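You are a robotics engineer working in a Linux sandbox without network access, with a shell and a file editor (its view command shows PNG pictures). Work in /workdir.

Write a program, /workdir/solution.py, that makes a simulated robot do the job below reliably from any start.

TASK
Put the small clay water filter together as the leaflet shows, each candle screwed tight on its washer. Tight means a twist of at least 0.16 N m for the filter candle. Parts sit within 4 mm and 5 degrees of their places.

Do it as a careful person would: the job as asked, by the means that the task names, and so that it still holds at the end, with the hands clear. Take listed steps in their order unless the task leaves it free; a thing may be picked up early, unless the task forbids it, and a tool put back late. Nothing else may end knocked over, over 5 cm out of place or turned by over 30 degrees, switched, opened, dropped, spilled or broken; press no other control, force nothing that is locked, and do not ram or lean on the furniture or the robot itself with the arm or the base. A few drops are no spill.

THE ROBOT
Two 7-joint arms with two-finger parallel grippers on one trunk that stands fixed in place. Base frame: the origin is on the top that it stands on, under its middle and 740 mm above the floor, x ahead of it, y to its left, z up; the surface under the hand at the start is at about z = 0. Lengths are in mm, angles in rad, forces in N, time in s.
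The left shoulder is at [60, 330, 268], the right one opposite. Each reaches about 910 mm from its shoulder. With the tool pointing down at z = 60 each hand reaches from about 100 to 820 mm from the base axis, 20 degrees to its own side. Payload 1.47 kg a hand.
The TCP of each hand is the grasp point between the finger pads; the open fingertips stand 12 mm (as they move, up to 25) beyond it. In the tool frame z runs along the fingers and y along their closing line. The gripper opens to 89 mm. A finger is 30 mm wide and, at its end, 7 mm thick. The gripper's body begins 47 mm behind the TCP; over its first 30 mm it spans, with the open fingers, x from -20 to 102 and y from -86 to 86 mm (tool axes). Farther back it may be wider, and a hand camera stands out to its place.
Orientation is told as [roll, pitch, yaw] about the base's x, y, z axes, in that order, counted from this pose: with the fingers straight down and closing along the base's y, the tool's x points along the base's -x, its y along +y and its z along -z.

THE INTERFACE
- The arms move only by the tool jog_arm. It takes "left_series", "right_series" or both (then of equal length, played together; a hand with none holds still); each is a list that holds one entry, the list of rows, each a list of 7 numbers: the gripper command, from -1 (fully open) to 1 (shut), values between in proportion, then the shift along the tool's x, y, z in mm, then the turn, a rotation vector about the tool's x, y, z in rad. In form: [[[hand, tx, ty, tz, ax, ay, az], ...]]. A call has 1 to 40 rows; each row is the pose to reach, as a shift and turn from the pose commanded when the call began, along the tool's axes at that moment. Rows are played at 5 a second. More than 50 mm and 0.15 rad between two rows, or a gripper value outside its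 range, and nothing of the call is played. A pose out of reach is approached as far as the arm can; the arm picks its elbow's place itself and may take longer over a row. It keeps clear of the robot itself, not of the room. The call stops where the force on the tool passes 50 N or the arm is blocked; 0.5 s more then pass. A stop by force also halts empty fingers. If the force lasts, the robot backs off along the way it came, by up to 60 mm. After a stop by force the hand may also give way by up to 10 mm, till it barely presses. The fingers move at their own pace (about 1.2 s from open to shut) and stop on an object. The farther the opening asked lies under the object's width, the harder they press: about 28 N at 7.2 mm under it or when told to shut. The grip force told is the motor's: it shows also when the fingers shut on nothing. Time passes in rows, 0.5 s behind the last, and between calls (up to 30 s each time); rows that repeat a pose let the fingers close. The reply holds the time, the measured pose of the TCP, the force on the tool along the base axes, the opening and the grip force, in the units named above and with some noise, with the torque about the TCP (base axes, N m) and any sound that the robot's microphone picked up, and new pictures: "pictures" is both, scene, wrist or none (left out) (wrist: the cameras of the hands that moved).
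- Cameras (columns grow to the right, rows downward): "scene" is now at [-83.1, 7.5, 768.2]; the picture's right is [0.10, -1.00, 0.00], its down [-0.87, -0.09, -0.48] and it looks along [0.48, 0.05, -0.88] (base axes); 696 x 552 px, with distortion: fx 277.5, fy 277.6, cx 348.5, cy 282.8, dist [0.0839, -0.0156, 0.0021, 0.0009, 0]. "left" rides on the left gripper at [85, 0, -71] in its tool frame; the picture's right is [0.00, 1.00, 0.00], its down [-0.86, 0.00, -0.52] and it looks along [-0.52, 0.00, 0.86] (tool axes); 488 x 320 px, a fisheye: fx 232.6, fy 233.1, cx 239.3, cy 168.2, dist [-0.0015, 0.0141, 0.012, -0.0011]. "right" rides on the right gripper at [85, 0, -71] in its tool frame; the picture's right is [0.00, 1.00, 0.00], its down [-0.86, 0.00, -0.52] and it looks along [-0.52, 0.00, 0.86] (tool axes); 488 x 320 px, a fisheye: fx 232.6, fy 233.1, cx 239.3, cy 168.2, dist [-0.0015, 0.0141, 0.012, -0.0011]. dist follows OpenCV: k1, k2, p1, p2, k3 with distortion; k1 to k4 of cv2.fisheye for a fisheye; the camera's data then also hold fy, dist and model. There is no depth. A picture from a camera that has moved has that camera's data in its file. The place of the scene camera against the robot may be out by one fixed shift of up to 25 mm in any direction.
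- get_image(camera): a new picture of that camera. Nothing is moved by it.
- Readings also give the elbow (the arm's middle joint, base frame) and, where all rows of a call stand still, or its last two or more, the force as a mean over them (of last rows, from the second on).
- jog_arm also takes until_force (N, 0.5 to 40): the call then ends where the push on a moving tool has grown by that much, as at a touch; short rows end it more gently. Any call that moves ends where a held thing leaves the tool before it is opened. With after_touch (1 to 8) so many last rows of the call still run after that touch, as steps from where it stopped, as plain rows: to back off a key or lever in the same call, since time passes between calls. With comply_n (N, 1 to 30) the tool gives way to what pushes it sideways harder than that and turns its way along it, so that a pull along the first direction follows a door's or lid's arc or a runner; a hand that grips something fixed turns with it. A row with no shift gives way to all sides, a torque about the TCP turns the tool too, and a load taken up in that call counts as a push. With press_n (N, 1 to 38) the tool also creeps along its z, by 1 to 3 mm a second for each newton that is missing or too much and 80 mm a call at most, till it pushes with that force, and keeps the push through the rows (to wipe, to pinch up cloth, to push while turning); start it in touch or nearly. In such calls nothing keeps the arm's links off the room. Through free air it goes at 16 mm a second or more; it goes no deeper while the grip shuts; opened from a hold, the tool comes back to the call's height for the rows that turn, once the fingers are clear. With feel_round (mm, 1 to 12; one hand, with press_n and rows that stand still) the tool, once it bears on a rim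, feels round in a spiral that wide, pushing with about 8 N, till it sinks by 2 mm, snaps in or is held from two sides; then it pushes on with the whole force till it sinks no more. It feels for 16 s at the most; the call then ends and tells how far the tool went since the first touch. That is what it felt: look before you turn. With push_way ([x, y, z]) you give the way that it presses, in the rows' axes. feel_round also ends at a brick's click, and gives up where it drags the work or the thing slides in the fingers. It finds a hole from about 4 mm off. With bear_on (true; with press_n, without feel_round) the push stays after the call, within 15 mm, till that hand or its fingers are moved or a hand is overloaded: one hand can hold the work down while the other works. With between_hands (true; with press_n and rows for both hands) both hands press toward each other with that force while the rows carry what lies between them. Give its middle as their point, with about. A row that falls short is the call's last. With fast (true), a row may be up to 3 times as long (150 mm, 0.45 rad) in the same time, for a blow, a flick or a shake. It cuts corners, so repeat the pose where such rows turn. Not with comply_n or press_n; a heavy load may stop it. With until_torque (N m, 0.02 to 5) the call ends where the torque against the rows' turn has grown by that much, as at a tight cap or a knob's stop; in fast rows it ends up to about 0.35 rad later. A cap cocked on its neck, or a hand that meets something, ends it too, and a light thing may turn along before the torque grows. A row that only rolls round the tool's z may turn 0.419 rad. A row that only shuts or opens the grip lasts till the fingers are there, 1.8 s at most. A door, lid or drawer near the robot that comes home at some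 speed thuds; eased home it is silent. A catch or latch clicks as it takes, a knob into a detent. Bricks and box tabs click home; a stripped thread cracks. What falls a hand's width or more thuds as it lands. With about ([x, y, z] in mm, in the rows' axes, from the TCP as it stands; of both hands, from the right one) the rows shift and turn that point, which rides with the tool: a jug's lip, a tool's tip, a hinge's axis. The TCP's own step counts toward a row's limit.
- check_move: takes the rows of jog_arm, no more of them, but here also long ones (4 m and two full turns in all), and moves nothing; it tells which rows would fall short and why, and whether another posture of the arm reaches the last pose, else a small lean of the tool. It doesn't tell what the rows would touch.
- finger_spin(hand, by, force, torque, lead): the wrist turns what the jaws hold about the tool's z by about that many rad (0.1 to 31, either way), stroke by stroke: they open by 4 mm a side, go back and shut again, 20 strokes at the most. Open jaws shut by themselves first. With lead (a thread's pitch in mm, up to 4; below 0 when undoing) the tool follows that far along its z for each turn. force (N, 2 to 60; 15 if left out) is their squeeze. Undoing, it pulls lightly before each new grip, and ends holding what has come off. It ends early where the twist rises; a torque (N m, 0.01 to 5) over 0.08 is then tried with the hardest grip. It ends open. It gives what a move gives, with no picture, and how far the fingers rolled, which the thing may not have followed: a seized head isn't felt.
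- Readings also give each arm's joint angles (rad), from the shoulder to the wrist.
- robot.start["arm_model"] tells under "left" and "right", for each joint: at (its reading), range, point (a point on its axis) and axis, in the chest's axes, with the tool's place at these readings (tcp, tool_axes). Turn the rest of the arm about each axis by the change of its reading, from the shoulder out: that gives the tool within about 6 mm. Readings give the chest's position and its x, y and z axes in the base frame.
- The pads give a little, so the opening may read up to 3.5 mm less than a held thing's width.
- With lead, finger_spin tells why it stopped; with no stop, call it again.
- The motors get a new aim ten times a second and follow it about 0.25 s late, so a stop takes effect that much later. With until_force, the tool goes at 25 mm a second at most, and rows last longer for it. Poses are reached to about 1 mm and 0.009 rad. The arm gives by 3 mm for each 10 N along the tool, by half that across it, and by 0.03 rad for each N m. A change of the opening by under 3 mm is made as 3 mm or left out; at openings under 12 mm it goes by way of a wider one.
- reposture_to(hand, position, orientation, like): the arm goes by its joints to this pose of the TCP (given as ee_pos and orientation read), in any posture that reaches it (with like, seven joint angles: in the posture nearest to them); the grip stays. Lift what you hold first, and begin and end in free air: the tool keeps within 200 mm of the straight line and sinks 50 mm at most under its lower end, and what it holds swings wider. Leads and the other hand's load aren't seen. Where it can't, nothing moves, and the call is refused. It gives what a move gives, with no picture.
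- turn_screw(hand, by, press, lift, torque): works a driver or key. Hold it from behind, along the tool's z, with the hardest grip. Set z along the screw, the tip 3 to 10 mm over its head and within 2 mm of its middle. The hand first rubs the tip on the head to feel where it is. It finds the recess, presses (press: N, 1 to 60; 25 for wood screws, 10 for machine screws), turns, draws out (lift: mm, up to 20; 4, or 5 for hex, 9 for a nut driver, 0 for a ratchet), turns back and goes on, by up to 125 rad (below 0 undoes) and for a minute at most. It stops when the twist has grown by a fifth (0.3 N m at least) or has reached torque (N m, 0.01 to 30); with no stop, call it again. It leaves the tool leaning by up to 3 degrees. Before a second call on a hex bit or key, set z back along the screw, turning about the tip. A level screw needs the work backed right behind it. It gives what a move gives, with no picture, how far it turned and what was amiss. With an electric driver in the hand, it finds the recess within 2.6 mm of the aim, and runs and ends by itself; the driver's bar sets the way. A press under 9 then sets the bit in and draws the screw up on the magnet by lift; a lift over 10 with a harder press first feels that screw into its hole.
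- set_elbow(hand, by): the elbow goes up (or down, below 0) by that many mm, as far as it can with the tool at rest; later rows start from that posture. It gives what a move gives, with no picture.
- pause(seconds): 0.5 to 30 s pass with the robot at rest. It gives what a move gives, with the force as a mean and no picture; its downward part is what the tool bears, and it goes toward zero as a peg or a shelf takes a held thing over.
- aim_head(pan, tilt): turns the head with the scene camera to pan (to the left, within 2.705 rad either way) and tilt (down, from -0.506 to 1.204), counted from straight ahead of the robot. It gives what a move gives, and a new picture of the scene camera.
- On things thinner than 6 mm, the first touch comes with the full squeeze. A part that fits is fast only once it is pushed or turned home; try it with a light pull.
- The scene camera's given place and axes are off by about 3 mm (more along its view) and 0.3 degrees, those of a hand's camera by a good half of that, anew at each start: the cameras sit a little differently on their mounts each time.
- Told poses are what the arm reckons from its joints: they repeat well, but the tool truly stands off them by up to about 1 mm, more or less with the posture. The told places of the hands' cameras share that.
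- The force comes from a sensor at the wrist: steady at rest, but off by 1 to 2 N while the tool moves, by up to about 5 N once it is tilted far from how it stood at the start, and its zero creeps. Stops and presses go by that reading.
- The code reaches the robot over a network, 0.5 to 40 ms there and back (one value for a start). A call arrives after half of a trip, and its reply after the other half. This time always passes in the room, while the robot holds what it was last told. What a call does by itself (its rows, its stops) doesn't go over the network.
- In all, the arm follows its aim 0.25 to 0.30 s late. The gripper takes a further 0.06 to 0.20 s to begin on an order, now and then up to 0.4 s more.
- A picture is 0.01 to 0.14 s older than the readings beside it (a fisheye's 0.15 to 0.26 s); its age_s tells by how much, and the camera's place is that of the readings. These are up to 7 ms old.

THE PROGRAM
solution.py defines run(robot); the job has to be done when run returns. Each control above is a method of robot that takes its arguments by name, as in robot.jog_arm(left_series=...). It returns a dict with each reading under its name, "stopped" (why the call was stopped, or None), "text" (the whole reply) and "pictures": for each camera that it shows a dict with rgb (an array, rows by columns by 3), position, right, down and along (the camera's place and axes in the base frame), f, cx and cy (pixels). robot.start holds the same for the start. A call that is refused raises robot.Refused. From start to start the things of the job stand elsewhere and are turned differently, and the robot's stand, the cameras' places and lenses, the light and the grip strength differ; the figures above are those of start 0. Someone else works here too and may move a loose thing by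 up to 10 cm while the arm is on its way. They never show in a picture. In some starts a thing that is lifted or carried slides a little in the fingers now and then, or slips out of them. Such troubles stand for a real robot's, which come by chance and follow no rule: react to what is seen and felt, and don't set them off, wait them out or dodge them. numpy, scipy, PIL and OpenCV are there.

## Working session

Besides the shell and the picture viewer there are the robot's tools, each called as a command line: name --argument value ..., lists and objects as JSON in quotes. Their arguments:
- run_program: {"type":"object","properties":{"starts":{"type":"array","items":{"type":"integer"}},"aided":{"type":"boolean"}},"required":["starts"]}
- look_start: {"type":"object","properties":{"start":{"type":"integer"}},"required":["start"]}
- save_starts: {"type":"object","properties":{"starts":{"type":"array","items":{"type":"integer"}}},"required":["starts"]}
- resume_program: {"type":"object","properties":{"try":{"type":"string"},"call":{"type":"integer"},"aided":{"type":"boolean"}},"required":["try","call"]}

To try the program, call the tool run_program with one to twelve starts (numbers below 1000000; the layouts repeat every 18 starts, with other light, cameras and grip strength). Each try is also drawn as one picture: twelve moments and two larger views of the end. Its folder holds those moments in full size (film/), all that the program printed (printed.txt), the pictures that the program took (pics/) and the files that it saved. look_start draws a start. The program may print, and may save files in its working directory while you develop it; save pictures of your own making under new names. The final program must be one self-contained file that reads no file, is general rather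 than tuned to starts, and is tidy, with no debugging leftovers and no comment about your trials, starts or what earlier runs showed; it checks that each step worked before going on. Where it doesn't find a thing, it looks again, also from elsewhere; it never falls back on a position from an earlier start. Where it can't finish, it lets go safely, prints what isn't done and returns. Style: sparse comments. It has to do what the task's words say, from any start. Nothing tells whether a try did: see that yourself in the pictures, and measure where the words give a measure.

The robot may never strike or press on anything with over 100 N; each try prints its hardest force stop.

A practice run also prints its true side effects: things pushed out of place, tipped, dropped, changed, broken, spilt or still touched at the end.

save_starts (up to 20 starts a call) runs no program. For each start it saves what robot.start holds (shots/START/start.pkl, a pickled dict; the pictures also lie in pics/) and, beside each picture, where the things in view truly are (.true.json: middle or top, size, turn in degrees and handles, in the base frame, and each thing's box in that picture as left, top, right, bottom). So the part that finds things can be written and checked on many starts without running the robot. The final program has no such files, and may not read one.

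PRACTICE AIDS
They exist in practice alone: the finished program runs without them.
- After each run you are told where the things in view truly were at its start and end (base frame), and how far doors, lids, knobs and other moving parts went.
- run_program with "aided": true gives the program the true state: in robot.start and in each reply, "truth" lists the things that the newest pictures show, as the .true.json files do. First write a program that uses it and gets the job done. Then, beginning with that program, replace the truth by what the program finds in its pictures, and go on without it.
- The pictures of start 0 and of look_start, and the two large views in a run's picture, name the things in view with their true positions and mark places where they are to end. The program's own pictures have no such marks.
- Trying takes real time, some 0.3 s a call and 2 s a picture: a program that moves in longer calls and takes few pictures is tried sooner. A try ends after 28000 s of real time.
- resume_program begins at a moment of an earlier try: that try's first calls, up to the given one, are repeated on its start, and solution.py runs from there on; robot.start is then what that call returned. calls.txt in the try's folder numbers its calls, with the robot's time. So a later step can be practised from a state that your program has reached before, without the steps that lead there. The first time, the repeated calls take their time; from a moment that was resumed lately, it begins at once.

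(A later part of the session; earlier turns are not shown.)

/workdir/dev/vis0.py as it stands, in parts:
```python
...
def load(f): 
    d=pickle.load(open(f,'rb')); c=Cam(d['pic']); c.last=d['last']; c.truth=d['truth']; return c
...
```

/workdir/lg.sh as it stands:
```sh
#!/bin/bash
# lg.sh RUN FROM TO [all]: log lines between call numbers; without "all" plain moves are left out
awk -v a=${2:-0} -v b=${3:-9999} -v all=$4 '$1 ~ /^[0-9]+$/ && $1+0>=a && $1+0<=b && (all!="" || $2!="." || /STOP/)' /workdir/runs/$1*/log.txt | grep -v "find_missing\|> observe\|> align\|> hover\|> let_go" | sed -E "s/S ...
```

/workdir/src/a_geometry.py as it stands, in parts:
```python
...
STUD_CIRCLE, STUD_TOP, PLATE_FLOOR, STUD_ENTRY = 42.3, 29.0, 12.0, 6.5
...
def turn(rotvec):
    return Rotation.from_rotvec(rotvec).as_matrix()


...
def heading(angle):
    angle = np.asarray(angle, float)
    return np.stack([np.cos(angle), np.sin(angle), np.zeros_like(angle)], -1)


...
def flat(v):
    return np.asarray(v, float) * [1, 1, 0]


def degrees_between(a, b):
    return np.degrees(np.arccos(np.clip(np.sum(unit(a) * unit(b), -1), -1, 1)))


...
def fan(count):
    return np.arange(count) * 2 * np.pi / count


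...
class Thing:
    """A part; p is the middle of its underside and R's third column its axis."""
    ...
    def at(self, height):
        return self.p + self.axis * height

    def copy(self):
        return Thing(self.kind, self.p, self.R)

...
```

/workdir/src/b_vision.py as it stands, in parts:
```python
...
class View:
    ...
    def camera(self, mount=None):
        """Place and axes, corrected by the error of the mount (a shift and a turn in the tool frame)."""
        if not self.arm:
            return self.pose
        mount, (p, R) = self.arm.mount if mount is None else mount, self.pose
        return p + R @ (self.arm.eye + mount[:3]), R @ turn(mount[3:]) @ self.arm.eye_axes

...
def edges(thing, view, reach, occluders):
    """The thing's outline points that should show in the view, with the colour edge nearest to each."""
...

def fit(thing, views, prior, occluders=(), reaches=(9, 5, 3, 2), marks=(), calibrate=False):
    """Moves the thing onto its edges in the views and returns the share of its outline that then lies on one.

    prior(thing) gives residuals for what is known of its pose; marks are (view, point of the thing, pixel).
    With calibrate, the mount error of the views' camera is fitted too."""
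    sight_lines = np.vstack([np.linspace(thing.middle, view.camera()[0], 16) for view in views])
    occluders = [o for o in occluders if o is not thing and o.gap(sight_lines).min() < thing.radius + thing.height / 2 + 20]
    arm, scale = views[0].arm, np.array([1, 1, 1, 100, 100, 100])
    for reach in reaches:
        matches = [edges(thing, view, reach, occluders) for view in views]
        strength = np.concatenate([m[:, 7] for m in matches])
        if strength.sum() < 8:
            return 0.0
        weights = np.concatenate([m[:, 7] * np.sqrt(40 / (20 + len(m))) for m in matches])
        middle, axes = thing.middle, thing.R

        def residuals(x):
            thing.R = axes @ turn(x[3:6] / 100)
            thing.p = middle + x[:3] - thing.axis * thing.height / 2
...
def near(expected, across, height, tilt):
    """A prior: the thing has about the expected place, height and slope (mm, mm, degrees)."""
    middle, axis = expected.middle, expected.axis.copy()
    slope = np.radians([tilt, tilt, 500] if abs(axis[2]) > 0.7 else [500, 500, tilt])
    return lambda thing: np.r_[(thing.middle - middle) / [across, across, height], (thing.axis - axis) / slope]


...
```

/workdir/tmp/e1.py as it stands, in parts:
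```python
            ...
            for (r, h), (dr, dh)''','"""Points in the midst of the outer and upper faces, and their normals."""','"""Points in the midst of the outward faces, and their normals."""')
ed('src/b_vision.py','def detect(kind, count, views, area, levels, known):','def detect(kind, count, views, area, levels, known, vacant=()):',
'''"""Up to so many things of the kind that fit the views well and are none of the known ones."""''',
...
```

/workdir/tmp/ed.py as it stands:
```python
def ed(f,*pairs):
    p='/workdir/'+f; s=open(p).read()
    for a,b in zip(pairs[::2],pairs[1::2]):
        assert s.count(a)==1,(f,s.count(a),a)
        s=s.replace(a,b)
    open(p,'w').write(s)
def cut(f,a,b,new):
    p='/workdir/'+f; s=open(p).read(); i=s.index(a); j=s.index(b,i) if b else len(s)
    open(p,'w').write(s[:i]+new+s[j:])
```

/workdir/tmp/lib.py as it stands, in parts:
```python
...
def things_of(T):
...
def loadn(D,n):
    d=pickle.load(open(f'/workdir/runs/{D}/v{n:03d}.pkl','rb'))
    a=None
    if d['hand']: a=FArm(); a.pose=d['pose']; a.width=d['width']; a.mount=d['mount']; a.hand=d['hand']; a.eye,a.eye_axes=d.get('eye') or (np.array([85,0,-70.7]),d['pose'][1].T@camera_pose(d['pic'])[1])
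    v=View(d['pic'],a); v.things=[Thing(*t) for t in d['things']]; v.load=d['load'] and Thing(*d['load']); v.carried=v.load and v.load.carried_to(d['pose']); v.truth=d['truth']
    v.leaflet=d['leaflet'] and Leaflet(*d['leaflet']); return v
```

```bash
cd /workdir && W=200 ./lg.sh 037_start13 322 346 | grep -v 'approach\|twisting'; echo ------; W=200 ./lg.sh 037_start13 456 492 | grep -v 'approach\|twisting' | head -50
```

```text
 322 #### step 8 call 322 cpu 36
 322 > mount_candle 2
 324 > pick L <candle [528.8 637.2 28.5] tilt 100.8>
 328 = measure True q0.93 [v53] <candle [528.7 637. 28.3] tilt 100.9> err[-0.3 0. 0.3] tt102 ty176.0
 332 = measure True q0.93 [v53,v54] <candle [528.7 636.9 28.7] tilt 101.0> err[-0.3 -0.1 0.7] tt102 ty176.0
 335 > ease_out
 336 > set_aside L
 340 = check_load q0.51/0.51 v55 mid [13.7 -0.2 12.5] axis [56.1 -0.8 11.5] err[-0.7 0.7 2.9] tt99 ty62.0
 342 . jog l t572 [394.5 -85.7 50.9] w 43.2 g 27.3 F [-0.1 0.3 -0.6] Mz -0.02 q7 0.55 force': 3} STOP 4
 343 . jog l t572 [394.2 -85.2 50.9] w 43.2 g 27.1 F [-0.4 0.5 0.4] Mz -0.01 q7 0.56 force': 3} STOP 3
 343 = lower False off [0. -0.2 6.8]
 344 ! set_aside Failed the candle came down on something
 344 ! mount_candle Failed the candle came down on something
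 344 > recover the candle came down on something 1
 344 > mount_candle 2
 344 > set_aside L
------
 456 = measure True q0.96 [v66,v67] <plate [455.6 169.3 164.] tilt 0.0> err[0.6 0.3 0.] tt0 ty89.0 yaw 60.0 []
 456 = measure True q0.79 [v66,v67] <lower pot [455.6 170.2 84.2] tilt 0.0> err[0.6 1.2 -0.8] tt0 ty90.0
 456 #### step 10 call 456 cpu 51
 456 > place_ring
 457 > pick R <ring [575.8 -14.8 21.2] tilt 0.0>
 461 = measure True q0.92 [v68] <ring [575.2 -15.2 21.7] tilt 0.0> err[0.2 -0.2 -1.3] tt0 ty90.0
 464 = measure True q0.90 [v68,v69] <ring [575.3 -15.4 22.3] tilt 0.2> err[0.3 -0.4 -0.7] tt0 ty90.0
 467 > ease_out
 472 = measure True q0.94 [v70] <plate [455.8 169. 164.] tilt 0.0> err[0.8 0. 0.] tt0 ty89.0 yaw 59.8 []
 475 = check_load q0.95/0.95 v71 mid [0.2 -73.7 20.3] axis [0.4 0.2 -57.3] err[0.3 -0.1 0.2] tt0 ty60.0
 478 = check_load q0.85/0.85 v72 mid [0.4 -73.2 20.] axis [0.5 0.1 -57.3] err[0.6 -0.2 0.7] tt1 ty60.0
 478 = measure True q0.85 [v70,v72] <plate [455.5 168.7 164.] tilt 0.0> err[0.5 -0.3 0.] tt0 ty89.0 yaw 59.8 []
 489 = find_ring q0.67 <ring [453.8 167.7 173.7] tilt 5.2> err[-0.2 -0.3 9.7] tt0 ty60.0
 489 > nudge_ring R <ring [453.8 167.7 173.7] tilt 5.2>
 490 ! nudge_ring Blocked the right hand has no free way in
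 490 ! place_ring Blocked the right hand has no free way in
 490 > recover the right hand has no free way in 1
 490 > place_ring
 492 > pick L <ring [453.8 167.7 173.7] tilt 5.2>
 492 ! pick Blocked the left hand has no free way in
 492 > pick R <ring [453.8 167.7 173.7] tilt 5.2>
 492 ! pick Blocked the right hand has no free way in
 492 ! place_ring Failed no hand can get at the ring
 492 > recover no hand can get at the ring 2
 492 > place_ring
 492 > pick L <ring [453.8 167.7 173.7] tilt 5.2>
 492 ! pick Blocked the left hand has no free way in
 492 > pick R <ring [453.8 167.7 173.7] tilt 5.2>
 492 ! pick Blocked the right hand has no free way in
 492 ! place_ring Failed no hand can get at the ring
 492 > recover no hand can get at the ring 3
 492 > place_ring
 492 > pick L <ring [453.8 167.7 173.7] tilt 5.2>
 492 ! pick Blocked the left hand has no free way in
 492 > pick R <ring [453.8 167.7 173.7] tilt 5.2>
 492 ! pick Blocked the right hand has no free way in
 492 ! place_ring Failed no hand can get at the ring
 492 > recover no hand can get at the ring 4
 492 > place_ring
 492 > pick L <ring [453.8 167.7 173.7] tilt 5.2>
 492 ! pick Blocked the left hand has no free way in
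 492 > pick R <ring [453.8 167.7 173.7] tilt 5.2>
 492 ! pick Blocked the right hand has no free way in
 492 ! place_ring Failed no hand can get at the ring
 492 > recover no hand can get at the ring 5
 492 > place_ring
 492 > pick L <ring [453.8 167.7 173.7] tilt 5.2>
 492 ! pick Blocked the left hand has no free way in
 492 > pick R <ring [453.8 167.7 173.7] tilt 5.2>
 492 ! pick Blocked the right hand has no free way in
```

```bash
cd /workdir && W=220 ./lg.sh 037_start15 0 9999 | grep 'upper pot' | head -20; grep find_missing runs/037_start15/log.txt | tail -2 | cut -c1-700; W=200 ./lg.sh 037_start15 360 367 | head -20; cat tmp/raw.py tmp/zoom.py tmp/lib.py
```

```text
 62 = measure True q0.96 [v4,v5,v6] <upper pot [597.1 335.6 71.2] tilt 0.6> err[-0.9 -0.4 0.2] tt0 ty45.0
  27 = find_missing <lower pot [371.3  82.6  83. ] tilt 0.7> <upper pot [597.8 337.1  72.1] tilt 0.7> <lid [587.4 129.   33.9] tilt 0.5> <plate [ 115.9 -142.9   29.3] tilt 0.8>
  62 = find_missing <lower pot [371.   81.1  83.9] tilt 0.6> <upper pot [597.1 335.6  71.2] tilt 0.6> <lid [586.5 128.3  34.3] tilt 0.4> <plate [ 116.4 -144.1   27. ] tilt 0.5> <ring [ 325.  -133.1   22. ] tilt 0.1> <washer [ 275.7 -246.2   21.7] tilt 0.6> <washer [ 236.4 -285.8   21.8] tilt 0.8> <washer [ 196.6 -325.3   21.8] tilt 0.8> <candle [802.6 256.   33.9] tilt 89.3> <candle [701.9 258.1  33.6] tilt 88.8> <candle [428.7 216.4  35.4] tilt 89.0>
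 360 #### step 8 call 360 cpu 37
 360 > mount_candle 2
 360 > pick L <candle [701.9 258.1 34.5] tilt 90.0>
 360 = approach [692.4 239.9 51.9] z[-0.9 4.1 -9.1] x[7.7 6. 2.] cost 3.9 q[0.3 1. 0. 0.9 -0.4 1.5 1.1]
 365 = measure True q0.90 [v54] <candle [700.5 259.3 34.5] tilt 90.0> err[-1.5 0.3 0.5] tt90 ty132.0
 365 ! approach Blocked the left hand has no free way in
 365 ! pick Blocked the left hand has no free way in
 367 > pick R <candle [700.5 259.3 34.5] tilt 90.0>
 367 ! approach Blocked the right hand has no free way in
 367 ! pick Blocked the right hand has no free way in
 367 ! mount_candle Failed no hand can get at the candle
 367 > recover no hand can get at the candle 1
 367 > mount_candle 2
 367 > pick L <candle [700.5 259.3 34.5] tilt 90.0>
 367 ! approach Blocked the left hand has no free way in
 367 ! pick Blocked the left hand has no free way in
 367 > pick R <candle [700.5 259.3 34.5] tilt 90.0>
 367 ! approach Blocked the right hand has no free way in
 367 ! pick Blocked the right hand has no free way in
 367 ! mount_candle Failed no hand can get at the candle
import sys,pickle,cv2,numpy as np
sys.path.insert(0,'/workdir/tmp')
from lib import sheet
ims=[cv2.resize(pickle.load(open(f'/workdir/runs/{sys.argv[1]}/v{int(n):03d}.pkl','rb'))['pic']['rgb'][...,::-1],None,fx=float(sys.argv[2]),fy=float(sys.argv[2])) for n in sys.argv[4:]]
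sheet(ims,int(sys.argv[3]))
import sys; sys.path.insert(0,'/workdir/tmp')
from lib import *
# zoom.py RUN scale box cols n[r]...  : crop round the load (or kind given as n:kind)
D=sys.argv[1]; sc=float(sys.argv[2]); box=int(sys.argv[3]); ims=[]
for a in sys.argv[5:]:
    a,_,kind=a.partition(':'); v=loadn(D,int(a.rstrip('r')))
    t=[x for x in v.things if x.kind==kind.replace('_',' ')] if kind else [v.carried]
    t=min(t,key=lambda x:degrees_between(x.middle-v.camera()[0],v.camera()[1][:,2]))
    im=draw(v,[t] if not a.endswith('r') else [],v.things,sc)
    u=(v.project(t.middle)*sc).astype(int); x=int(np.clip(u[0]-box//2,0,im.shape[1]-box)); y=int(np.clip(u[1]-box//2,0,im.shape[0]-box)); ims.append(im[y:y+box,x:x+box])
sheet(ims,int(sys.argv[4]))
import sys,glob,pickle,time
exec(''.join(open(f).read() for f in sorted(glob.glob('/workdir/src/*.py'))))
np.set_printoptions(precision=2,suppress=True,linewidth=220)
class FArm:
    def __init__(s): s.mount=np.zeros(6)
def loadv(f,arms):
    d=pickle.load(open(f,'rb')); p=d['pic']; L=d['last']
    if p['model']!='fisheye': v=View(p)
    else:
        h=min(HANDS,key=lambda h:abs(norm(np.array(L[h+'_ee_pos'])-p['position'])-110.7))
        a=arms.setdefault(h,FArm()); a.pose=(np.array(L[h+'_ee_pos']),Rotation.from_euler('xyz',L[h+'_orientation']).as_matrix()@FINGERS_DOWN); a.width=L[h+'_gripper_width']; a.hand=h
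        if not hasattr(a,'eye'): e,ax=camera_pose(p); a.eye=np.array([85,0,-70.7]); a.eye_axes=a.pose[1].T@ax
        v=View(p,a)
    v.truth=d.get('truth'); v.name=f; v.last=L
    return v
KIND={'candle plate':'plate','rubber washer':'washer','sealing ring':'ring','upper clay pot':'upper pot','clay lid':'lid','filter candle':'candle','lower clay pot':'lower pot'}
def things_of(T):
    out=[]
    for t in T:
        k=KIND.get(t['name'])
        if not k: continue
        c=np.array(t['centre']); y=np.radians(t['yaw'])
        if k=='lower pot': c=c-31*heading(y-np.pi/2)
        tl=np.radians(t['tilt']); ax=UP*np.cos(tl)+heading(y-np.pi/2)*np.sin(tl)
        th=Thing(k,c,swing(UP,ax)); th.p=c-ax*th.height/2
        if not any(o.kind==k and norm(o.p-th.p)<10 for o in out): out.append(th)
    return out
def draw(v,things,occ=(),sc=3,box=None,reach=3,gamma=1):
    im=cv2.resize((255*(np.clip(v.rgb,0,255)/255)**gamma).astype(np.uint8)[...,::-1],None,fx=sc,fy=sc,interpolation=cv2.INTER_CUBIC)
    im[cv2.resize(v.open,None,fx=sc,fy=sc)<.5]//=2
    for t in things:
        m=edges(t,v,reach,[o for o in occ if o is not t]); uv=v.project(m[:,:3]@t.R.T+t.p)
        for a,b,w in zip(uv,m[:,3:5],m[:,7]):
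            cv2.circle(im,tuple(((a+.5)*sc-.5).round().astype(int).tolist()),1,(0,255,0) if w>.3 else (255,0,255),-1)
            if w>.3: im[int(np.clip((b[1]+.5)*sc,0,im.shape[0]-1)),int(np.clip((b[0]+.5)*sc,0,im.shape[1]-1))]=(0,255,255)
    if box:
        u=(v.project(things[0].middle)*sc).astype(int); x=int(np.clip(u[0]-box//2,0,im.shape[1]-box)); y=int(np.clip(u[1]-box//2,0,im.shape[0]-box)); im=im[y:y+box,x:x+box]
    return im
def sheet(ims,cols,f='/workdir/tmp/v.png'):
    h=max(i.shape[0] for i in ims); w=max(i.shape[1] for i in ims)
    W=np.zeros((h*((len(ims)+cols-1)//cols),w*cols,3),np.uint8)
    for k,i in enumerate(ims): W[k//cols*h:k//cols*h+i.shape[0],k%cols*w:k%cols*w+i.shape[1]]=i
    cv2.imwrite(f,W)
class Rec: pass
def loadn(D,n):
    d=pickle.load(open(f'/workdir/runs/{D}/v{n:03d}.pkl','rb'))
    a=None
    if d['hand']: a=FArm(); a.pose=d['pose']; a.width=d['width']; a.mount=d['mount']; a.hand=d['hand']; a.eye,a.eye_axes=d.get('eye') or (np.array([85,0,-70.7]),d['pose'][1].T@camera_pose(d['pic'])[1])
    v=View(d['pic'],a); v.things=[Thing(*t) for t in d['things']]; v.load=d['load'] and Thing(*d['load']); v.carried=v.load and v.load.carried_to(d['pose']); v.truth=d['truth']
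    v.leaflet=d['leaflet'] and Leaflet(*d['leaflet']); return v
```

```bash
cd /workdir && python tmp/zoom.py 037_start13 2.5 600 2 73:ring 74:ring 73r:ring 74r:ring; cp tmp/v.png tmp/v1.png; python tmp/raw.py 037_start15 2 1 54
```

```text
(no output)
```

View /workdir/tmp/v1.png

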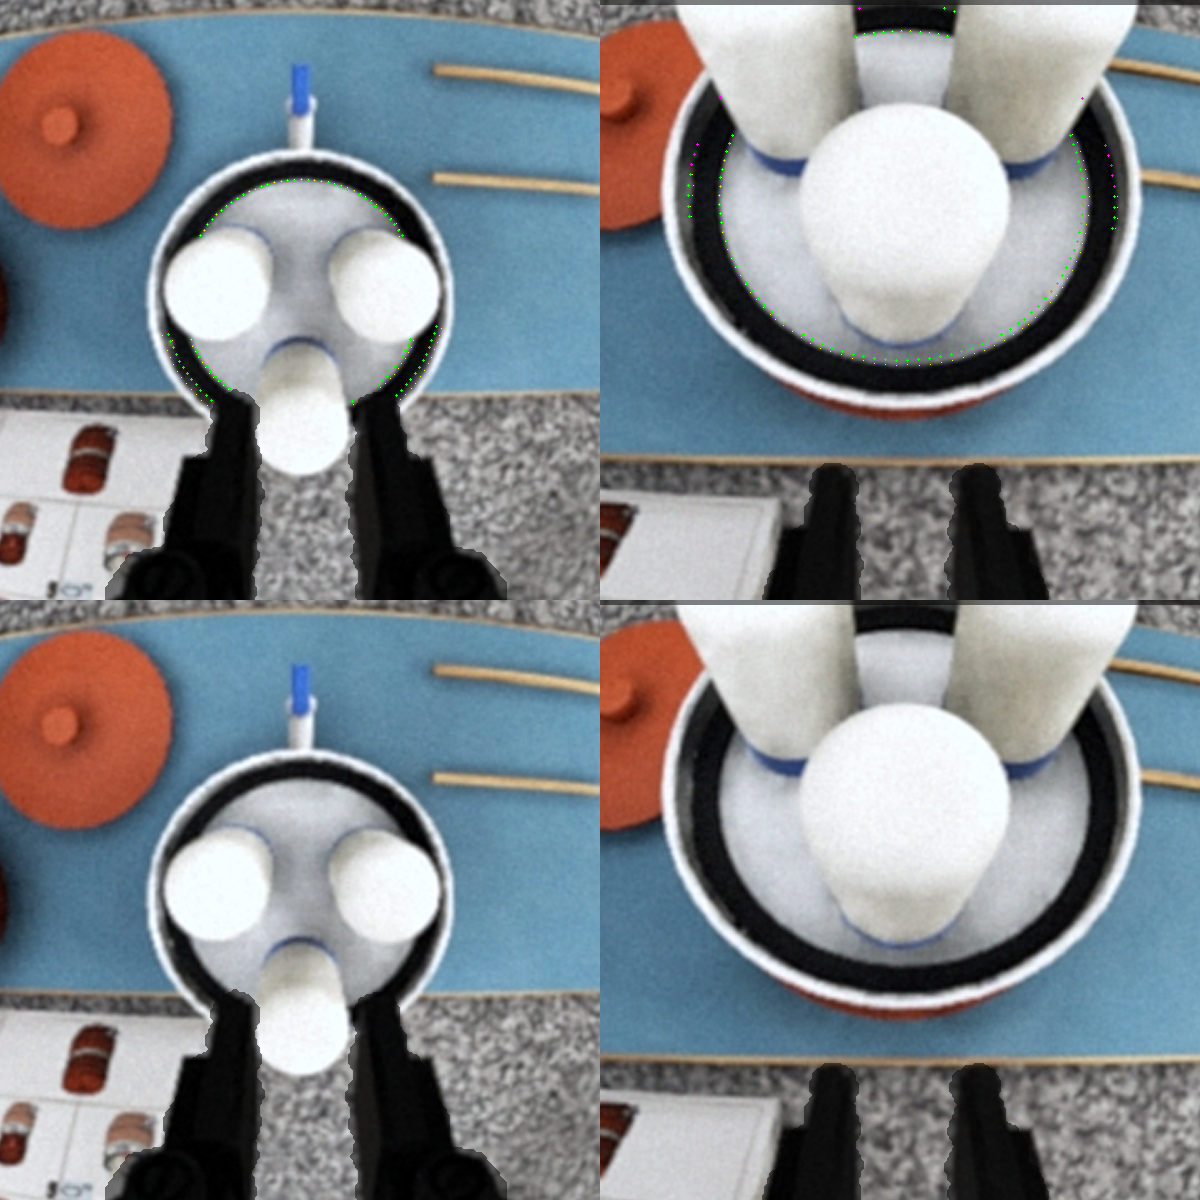

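View /workdir/tmp/v.png

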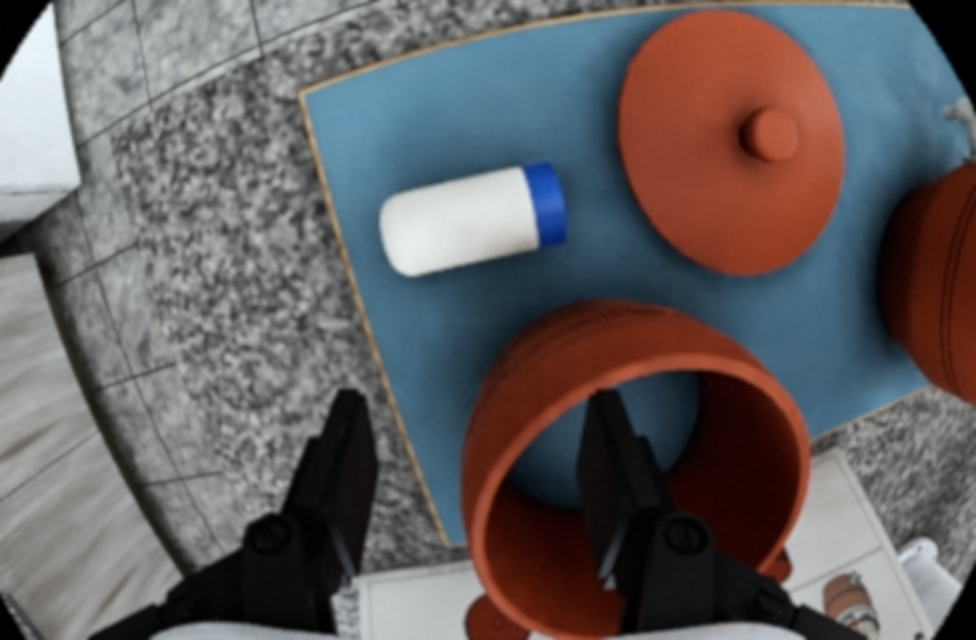

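```bash
cd /workdir && cat > tmp/track.py <<'E'
import sys,glob,pickle
# track.py RUN name: true poses over the pictures
last=None
for f in sorted(glob.glob(f'/workdir/runs/{sys.argv[1]}/v*.pkl')):
    d=pickle.load(open(f,'rb'))
    s=sorted((tuple(t['centre']),t['yaw'],t['tilt']) for t in d['truth'] if sys.argv[2] in t['name'] and 'centre' in t)
    if s and s!=last: print(f[-8:-4],d['hand'],s); last=s
E
python tmp/track.py 037_start15 upper; W=200 ./lg.sh 037_start15 225 360 | grep 'pick\|measure.*candle\|STOP' | grep -v torque | head -30; cat runs/037_start15/printed.txt | tail -5; ls runs/037_start15 | grep -v pkl
```

```text
v000 None [((598.0, 336.0, 71.0), 45.0, 0)]
v054 left [((569.0, 326.0, 71.0), 45.0, 0)]
 225 > pick L <candle [428.7 216.4 34.5] tilt 90.0>
 230 = measure True q0.90 [v44] <candle [426.6 217.9 34.5] tilt 90.0> err[-1.4 -0.1 0.5] tt90 ty131.0
 234 = measure True q0.90 [v44,v45] <candle [426.9 217.3 34.6] tilt 90.0> err[-1.1 -0.7 0.6] tt90 ty131.0
 259 . jog r t386 [384.1 43.2 251.1] w 43.6 g 26.7 F [-0.3 -0.3 -0.8] Mz 0.0 q7 -2.29 force': 1.5} STOP 17
 291 > pick R <candle [217.2 -5.7 34.5] tilt 90.0>
 296 = measure True q0.90 [v49] <candle [212.4 -3.7 34.5] tilt 90.0> err[-0.6 0.3 0.5] tt90 ty150.0
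 299 = measure True q0.91 [v49,v50] <candle [212.6 -3.9 34.7] tilt 90.0> err[-0.4 0.1 0.7] tt90 ty150.0
 326 . jog l t530 [405. 109.4 254.7] w 43.6 g 25.7 F [-0.6 -1.4 0.7] Mz 0.04 q7 2.37 force': 1.5} STOP 19
 360 > pick L <candle [701.9 258.1 34.5] tilt 90.0>
no hand can get at the candle; trying again
no hand can get at the candle; trying again
no hand can get at the candle; trying again
no hand can get at the candle; trying again
Stopped: no hand can get at the candle. Not done: candle 3, centring the plate, the sealing ring, the upper pot, the lid.
calls.txt
film
film.png
log.txt
pics
printed.txt
solution.py
```

```bash
cd /workdir && python - <<'E'
import glob,pickle
for f in sorted(glob.glob('/workdir/runs/037_start15/v*.pkl'))[40:]:
    d=pickle.load(open(f,'rb'))
    print(f[-8:-4],d['hand'],d['pose'][0].round(),[(t['centre']) for t in d['truth'] if 'upper' in t['name']])
E
W=160 ./lg.sh 037_start15 355 367 all | head -24; sed -n '358,368p' runs/037_start15/calls.txt | cut -c1-200
```

```text
v040 left [314.  64. 255.] [[598.0, 336.0, 71.0]]
v041 left [328.  88. 239.] [[598.0, 336.0, 71.0]]
v042 left [319. 105. 231.] [[598.0, 336.0, 71.0]]
v043 left [300.  37. 257.] [[598.0, 336.0, 71.0]]
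v044 left [374. 244. 191.] [[598.0, 336.0, 71.0]]
v045 left [420. 216. 120.] [[598.0, 336.0, 71.0]]
v046 left [360. -54. 300.] [[598.0, 336.0, 71.0]]
v047 right [353.  60. 272.] [[598.0, 336.0, 71.0]]
v048 right [384.  43. 356.] [[598.0, 336.0, 71.0]]
v049 right [164. -39. 191.] [[598.0, 336.0, 71.0]]
v050 right [205. -18. 121.] [[598.0, 336.0, 71.0]]
v051 right [360. -26. 299.] [[598.0, 336.0, 71.0]]
v052 left [360. 115. 272.] [[598.0, 336.0, 71.0]]
v053 left [405. 111. 357.] [[598.0, 336.0, 71.0]]
v054 left [670. 308. 190.] [[569.0, 326.0, 71.0]]
 355 . jog l t612 [403.7 108.9 249.] w 43.9 g 27.0 F [1. -5. 0.9] Mz 0.34 q7 -1.50 
 356 = twisting 0.290
 357 . jog l t614 [404.2 108.4 249.5] w 43.9 g 27.6 F [1.4 -5.2 1.] Mz 0.38 q7 -1.53 
 358 = twisting 0.330
 359 . jog l t617 [404.5 108.4 249.2] w 56.2 g 0.1 F [0.5 -0.4 1.] Mz 0.02 q7 -1.52 
 360 . jog l t618 [403.8 110.1 298.9] w 56.2 g 0.0 F [0.2 -0.6 0.8] Mz 0.02 q7 -1.54 
 360 #### step 8 call 360 cpu 37
 360 > mount_candle 2
 360 > pick L <candle [701.9 258.1 34.5] tilt 90.0>
 360 = approach [692.4 239.9 51.9] z[-0.9 4.1 -9.1] x[7.7 6. 2.] cost 3.9 q[0.3 1. 0. 0.9 -0.4 1.5 1.1]
 361 . jog l t619 [403.8 110.1 298.7] w 56.2 g 0.2 F [0.1 -0.6 0.7] Mz 0.02 q7 -1.54 
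 362 . rep l t621 [535. 172.9 386.8] w 56.2 g 0.1 F [-0.4 -0.5 0.5] Mz 0.05 q7 -1.40 
 363 . rep l t622 [669.6 307.7 189.5] w 56.2 g 0.1 F [0.2 -0.3 0.9] Mz 0.02 q7 -1.24 
 365 = measure True q0.90 [v54] <candle [700.5 259.3 34.5] tilt 90.0> err[-1.5 0.3 0.5] tt90 ty132.0
 365 ! approach Blocked the left hand has no free way in
 365 ! pick Blocked the left hand has no free way in
 366 . rep l t625 [504.6 395. 361.5] w 56.2 g 0.0 F [0.2 -0.8 0.9] Mz 0.03 q7 -0.62 
 367 . rep l t627 [280.5 423.6 440.6] w 56.2 g 0.2 F [-0.1 -0.5 0.7] Mz 0.03 q7 -0.01 
 367 > pick R <candle [700.5 259.3 34.5] tilt 90.0>
 367 ! approach Blocked the right hand has no free way in
 367 ! pick Blocked the right hand has no free way in
 367 ! mount_candle Failed no hand can get at the candle
 367 > recover no hand can get at the candle 1
 367 > mount_candle 2
358 615.1 s pause
359 616.7 s jog_arm
360 618.2 s jog_arm
361 619.1 s jog_arm
362 620.7 s reposture_to
363 622.2 s reposture_to
364 623.3 s pause
365 623.3 s get_image
366 625.2 s reposture_to
367 626.8 s reposture_to
```

```bash
cd /workdir && grep '####' runs/037_start6/log.txt | tail -4; W=190 ./lg.sh 037_start6 $(grep '#### step 11' runs/037_start6/log.txt | awk '{print $1}') 9999 | grep -v 'approach\|twisting'; grep calibrate runs/037_start6/log.txt
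```

```text
 462 #### step 10 call 462 cpu 46
 494 #### step 11 call 494 cpu 51
 528 #### step 12 call 528 cpu 54
 560 #### end cpu 59
 494 = find_ring q0.85 <ring [369.4 82.1 164.8] tilt 0.7> err[-0.6 1.1 0.8] tt0 ty15.0
 494 #### step 11 call 494 cpu 51
 494 > stack upper pot <plate [370.7 81.9 164.] tilt 0.0> 17 112 13
 496 > pick L <upper pot [728.5 391. 68.4] tilt 6.2>
 500 = measure True q0.97 [v70] <upper pot [728.2 390.3 67.8] tilt 6.2> err[0.2 0.3 -0.2] tt7 ty-132.0
 503 = measure True q0.89 [v70,v71] <upper pot [727.9 390.4 67.4] tilt 6.2> err[-0.1 0.4 -0.6] tt7 ty-132.0
 506 > ease_out
 510 = measure True q0.79 [v72] <plate [372.3 82.8 164.] tilt 0.0> err[1.3 0.8 0.] tt0 ty-75.0 yaw -104.8 []
 513 = check_load q0.77/0.77 v73 mid [-0.3 -85.9 36.5] axis [1.1 10. -56.4] err[0.2 1.8 -0.2] tt0 ty168.0
 517 = check_load q0.61/0.61 v74 mid [-0.2 -86.3 42.] axis [-0.3 8.4 -56.7] err[-0.5 0.9 -5.] tt1 ty168.0
 519 = lower True off [-0.5 -0.1 -3.9]
 528 = measure True q0.86 [v75,v76] <upper pot [373.4 82.6 224.6] tilt 0.2> err[0.4 0.6 -0.4] tt0 ty169.0
 528 #### step 12 call 528 cpu 54
 528 > stack lid <upper pot [373.5 82.4 224.5] tilt 0.0> 109 45 8
 528 > pick L <lid [587.9 128.4 35.] tilt 0.0>
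 533 = measure True q0.95 [v77] <lid [586.9 127.8 34.9] tilt 0.0> err[-0.1 0.8 -0.1] tt0 ty45.0
 536 = measure True q0.97 [v77,v78] <lid [586.9 127.6 34.9] tilt 0.1> err[-0.1 0.6 -0.1] tt0 ty45.0
 539 > ease_out
 545 = measure True q0.78 [v79] <upper pot [373.1 83.4 224.5] tilt 0.0> err[0.1 1.4 -0.5] tt0 ty169.0
 548 = check_load q0.85/0.85 v80 mid [0.5 0.2 33.3] axis [-1. 0.1 -57.3] err[-1.4 1.2 -1.] tt1 ty73.0
 551 . jog l t1003 [374.1 84.1 332.1] w 31.9 g 28.3 F [0.9 0.2 -3.1] Mz 0.03 q7 -0.12 force': 4} STOP 8
 551 = lower True off [0.6 0.4 0.8]
 559 = measure True q0.73 [v81,v82] <lid [375.7 84.6 298.4] tilt 0.1> err[0.7 1.6 -0.6] tt0 ty73.0
 559 > withdraw
 560 #### end cpu 59
  30 > calibrate R <plate [ 114.8 -145.    28.4] tilt 2.7> 12
  43 = calibrate q0.98 [-1.   0.7 -2.3 -1.5 -0.8 -0.5]
  48 > calibrate L <lid [588.2 127.6  34.6] tilt 1.5> 12
  60 = calibrate q0.97 [-1.   1.4  0.1 -0.1 -0.9 -0.5]
```

```bash
cd /workdir && python - <<'E'
import sys; sys.path.insert(0,'tmp')
from ed import ed
ed('src/b_vision.py','reaches=(9, 5, 3, 2), marks=(), calibrate=False):','reaches=(9, 5, 3, 2), marks=(), calibrate=False, within=np.inf):',
'''    With calibrate, the mount error of the views' camera is fitted too."""''','''    With calibrate, the mount error of the views' camera is fitted too. Only edges within that radius count."""''',
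'''        matches = [edges(thing, view, reach, occluders) for view in views]
''','''        matches = [m[norm(m[:, :2], axis=1) < within] for m in (edges(thing, view, reach, occluders) for view in views)]
''')
E
cat > tmp/ringt.py <<'E'
import sys,re; sys.path.insert(0,'/workdir/tmp')
from lib import *
for D in sys.argv[1:] or sorted(x.split('/')[-1] for x in glob.glob('/workdir/runs/03*')):
    fs=sorted(glob.glob(f'/workdir/runs/{D}/v*.pkl')); ns=[]
    for f in fs:
        d=pickle.load(open(f,'rb')); r=[t for t in d['things'] if t[0]=='ring']
        if r and r[0][1][2]>150 and not d['load']: ns.append(int(f[-7:-4]))
    if len(ns)<2: continue
    V=[loadn(D,n) for n in ns[:2]]; T=V[0].things; plate=[t for t in T if t.kind=='plate'][0]; occ=[t for t in T if t.kind!='ring']
    tr=[t for t in V[1].truth if 'ring' in t['name']]
    print(D,ns[:2],[(t['centre'],t['tilt']) for t in tr],'angle',round(degrees_between(V[0].camera()[0]-plate.p,V[1].camera()[0]-plate.p)))
    for within in (np.inf,72):
        out=[]
        for trial in [Thing("ring", plate.at(PLATE_FLOOR))]+[Thing("ring", plate.at(PLATE_FLOOR + 9), turn(0.115 * way)) for way in heading(fan(6))]:
            q=fit(trial,V,near(trial,10,6,4),occ,within=within); out.append(f'{q:.2f}/{trial.tilt:.1f}/{trial.p[2]-plate.p[2]-12:.1f}')
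        print('   ',within,*out)
E
python tmp/ringt.py
```

```text
030_start3 [73, 74] [([372.0, 81.0, 164.0], 0)] angle 13
    inf 0.52/0.3/0.6 0.37/9.2/10.8 0.26/6.4/9.1 0.47/6.4/7.1 0.26/4.0/14.7 0.34/5.7/12.0 0.38/6.0/10.5
    72 0.52/0.3/0.6 0.39/9.9/10.3 0.26/6.4/9.1 0.47/6.4/7.1 0.00/3.8/15.9 0.00/7.4/13.1 0.00/8.7/11.1
031_start3 [73, 74] [([372.0, 81.0, 164.0], 0)] angle 12
    inf 0.00/0.0/0.0 0.00/6.6/9.0 0.00/6.6/9.0 0.00/6.6/9.0 0.00/6.6/9.0 0.00/6.6/9.0 0.00/6.6/9.0
    72 0.00/0.0/0.0 0.00/6.6/9.0 0.00/6.6/9.0 0.00/6.6/9.0 0.00/6.6/9.0 0.00/6.6/9.0 0.00/6.6/9.0
033_start0 [83, 84] [([369.0, 82.0, 164.0], 0)] angle 38
    inf 0.85/1.1/2.1 0.83/1.1/2.4 0.63/7.6/10.5 0.61/8.6/10.5 0.63/8.4/10.5 0.68/5.6/6.3 0.76/2.7/3.7
    72 0.96/0.6/1.4 0.96/0.6/1.5 0.96/0.4/1.5 0.96/0.9/1.5 0.96/1.1/1.7 0.96/1.2/2.0 0.96/0.8/1.7
034_start9 [70, 71] [([371.0, 82.0, 164.0], 0)] angle 35
    inf 0.84/0.6/2.3 0.71/6.0/12.2 0.84/0.5/2.4 0.85/0.9/2.5 0.83/0.9/2.6 0.71/6.4/12.2 0.71/7.0/12.1
    72 0.96/0.8/2.4 0.96/0.8/2.5 0.96/0.5/2.5 0.94/0.8/2.5 0.96/1.1/2.7 0.95/1.4/2.8 0.96/1.3/2.6
036_start14 [76, 77] [([454.0, 167.0, 164.0], 0)] angle 33
    inf 0.89/0.8/1.7 0.65/9.4/10.6 0.82/2.3/2.7 0.89/0.7/1.9 0.89/0.4/1.8 0.89/0.4/1.9 0.66/9.1/10.6
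    72 0.96/1.0/1.7 0.93/2.6/2.6 0.93/2.2/2.5 0.96/1.2/2.1 0.96/0.6/1.8 0.96/0.7/1.8 0.96/1.7/2.1
036_start17 [86, 87] [([456.0, 170.0, 164.0], 0)] angle 35
    inf 0.78/0.9/1.8 0.63/5.1/11.2 0.65/6.4/11.0 0.65/6.9/11.1 0.68/2.2/2.6 0.77/1.0/2.0 0.63/3.1/11.6
    72 0.96/0.4/1.9 0.96/0.4/2.0 0.96/0.7/2.0 0.91/1.4/2.1 0.91/1.0/2.1 0.96/0.4/2.0 0.96/0.7/2.1
036_start5 [70, 71] [([372.0, 83.0, 164.0], 0)] angle 39
    inf 0.86/0.8/2.4 0.77/0.9/2.8 0.62/7.5/11.1 0.61/8.3/11.0 0.62/8.4/11.0 0.62/6.1/7.5 0.71/3.7/5.3
    72 0.96/0.8/2.3 0.96/0.6/2.4 0.96/0.6/2.4 0.96/1.1/2.5 0.96/1.4/2.7 0.96/1.3/2.8 0.96/0.9/2.5
037_start13 [73, 74] [([454.0, 168.0, 164.0], 0)] angle 33
    inf 0.66/0.6/2.5 0.74/5.2/10.5 0.65/0.2/2.9 0.70/0.9/2.7 0.70/1.4/2.6 0.66/0.8/2.5 0.62/5.8/10.5
    72 0.93/0.6/2.2 0.90/0.9/2.4 0.89/0.5/2.5 0.93/0.4/2.4 0.93/0.8/2.3 0.90/0.8/2.3 0.88/0.8/2.3
037_start2 [65, 66] [([455.0, 169.0, 164.0], 0)] angle 32
    inf 0.80/0.8/2.3 0.75/7.6/11.7 0.79/1.9/3.0 0.81/1.1/2.6 0.82/0.9/2.5 0.81/0.3/2.4 0.67/7.8/11.5
    72 0.93/1.0/2.2 0.90/2.6/3.0 0.92/2.1/3.0 0.93/1.0/2.5 0.94/0.5/2.3 0.94/0.6/2.2 0.93/1.7/2.5
037_start6 [68, 69] [([370.0, 81.0, 164.0], 0)] angle 38
    inf 0.85/0.7/1.5 0.86/0.5/1.6 0.85/0.9/1.6 0.83/1.1/1.7 0.59/5.9/7.0 0.57/6.0/10.8 0.55/6.2/11.0
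    72 0.92/0.7/1.3 0.92/0.3/1.4 0.92/0.9/1.4 0.92/1.2/1.5 0.92/1.1/1.6 0.93/0.7/1.5 0.93/0.4/1.4
```

```bash
cd /workdir && cat tmp/ed.py; cat > tmp/stackt.py <<'E'
import sys,re; sys.path.insert(0,'/workdir/tmp')
from lib import *
for D in sys.argv[1:] or sorted(x.split('/')[-1] for x in glob.glob('/workdir/runs/03[3-9]*')):
    L=open(f'/workdir/runs/{D}/log.txt').read()
    for m in re.finditer(r'measure True q[\d.]+ \[v(\d+),v(\d+)\] <(upper pot|lid) \[.*? (2\d\d)\.\d*\] tilt',L):
        V=[loadn(D,int(m.group(i))) for i in (1,2)]; T=V[0].things; out=[]
        for kind in ('lower pot','plate','upper pot','lid'):
            t=[x for x in T if x.kind==kind][0]
            if kind!='lower pot' and t.p[2]<100: continue
            tr=t.copy(); occ=[x for x in T if x is not t]
            q=fit(tr,V,near(t,30,0.7,0.4),occ,(16,9,5,3,2))
            c=[x for x in things_of(V[1].truth) if x.kind==kind]
            out.append(f'{kind[:5]} q{q:.2f} {(tr.middle-c[0].middle)[:2].round(1) if c else None}')
        print(D,m.group(3)[:5],'ang',round(degrees_between(flat(V[0].camera()[0]-t.p),flat(V[1].camera()[0]-t.p))),*out)
E
python tmp/stackt.py
```

```text
def ed(f,*pairs):
    p='/workdir/'+f; s=open(p).read()
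    for a,b in zip(pairs[::2],pairs[1::2]):
        assert s.count(a)==1,(f,s.count(a),a)
        s=s.replace(a,b)
    open(p,'w').write(s)
def cut(f,a,b,new):
    p='/workdir/'+f; s=open(p).read(); i=s.index(a); j=s.index(b,i) if b else len(s)
    open(p,'w').write(s[:i]+new+s[j:])
033_start0 upper ang 29 lower q0.79 [-1.  -0.8] plate q0.75 [ 0.  -0.4] upper q0.92 [-0.4 -0.6]
033_start0 lid ang 90 lower q0.87 [-0.6 -0.6] plate q0.77 [0.1 0. ] upper q0.96 [ 0.1 -0.2] lid q0.91 [-0.4 -0.1]
034_start9 upper ang 32 lower q0.73 [-1.5  0. ] plate q0.70 [-1.1 -0.1] upper q0.93 [-1. -0.]
034_start9 lid ang 90 lower q0.90 [-1.6  0.4] plate q0.75 [-1.4  0.1] upper q0.92 [-0.7  0.4] lid q0.90 [-1.1  0.3]
036_start14 upper ang 43 lower q0.85 [-0.2  0.3] plate q0.74 [ 0.6 -0.3] upper q0.86 [ 0.2 -0.2]
036_start14 lid ang 150 lower q0.87 [-0.5  0.1] plate q0.88 [ 0.3 -0.5] upper q0.92 [-0.1 -0.9] lid q0.91 [ 0.2 -0. ]
036_start17 upper ang 45 lower q0.81 [-0.6 -0.5] plate q0.66 [-0.5 -1.6] upper q0.86 [-0.1 -0.3]
036_start17 lid ang 150 lower q0.85 [-0.2 -1. ] plate q0.83 [ 0.  -1.5] upper q0.90 [-0. -1.] lid q0.91 [-0.2 -1.6]
036_start5 upper ang 30 lower q0.76 [-1.  -0.5] plate q0.70 [-0.7 -0.8] upper q0.95 [-0.6  0.1]
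036_start5 lid ang 90 lower q0.86 [-0.8  0. ] plate q0.75 [-1.  -0.3] upper q0.90 [-0.2  0.5] lid q0.90 [ 0.5 -0.2]
037_start2 upper ang 53 lower q0.79 [-0.2 -0.3] plate q0.61 [ 0.1 -0.2] upper q0.94 [-0.5  0.5]
037_start2 lid ang 150 lower q0.86 [-0.2 -0.5] plate q0.86 [ 0.4 -0.5] upper q0.96 [-0.2  0.1] lid q0.92 [-0.4  0.1]
037_start6 upper ang 29 lower q0.77 [ 1.4 -0.1] plate q0.74 [1.5 1. ] upper q0.85 [0.4 0.6]
037_start6 lid ang 120 lower q0.84 [0.8 1.7] plate q0.78 [1.4 1.3] upper q0.86 [0.5 1.7] lid q0.75 [0.7 1.7]
```

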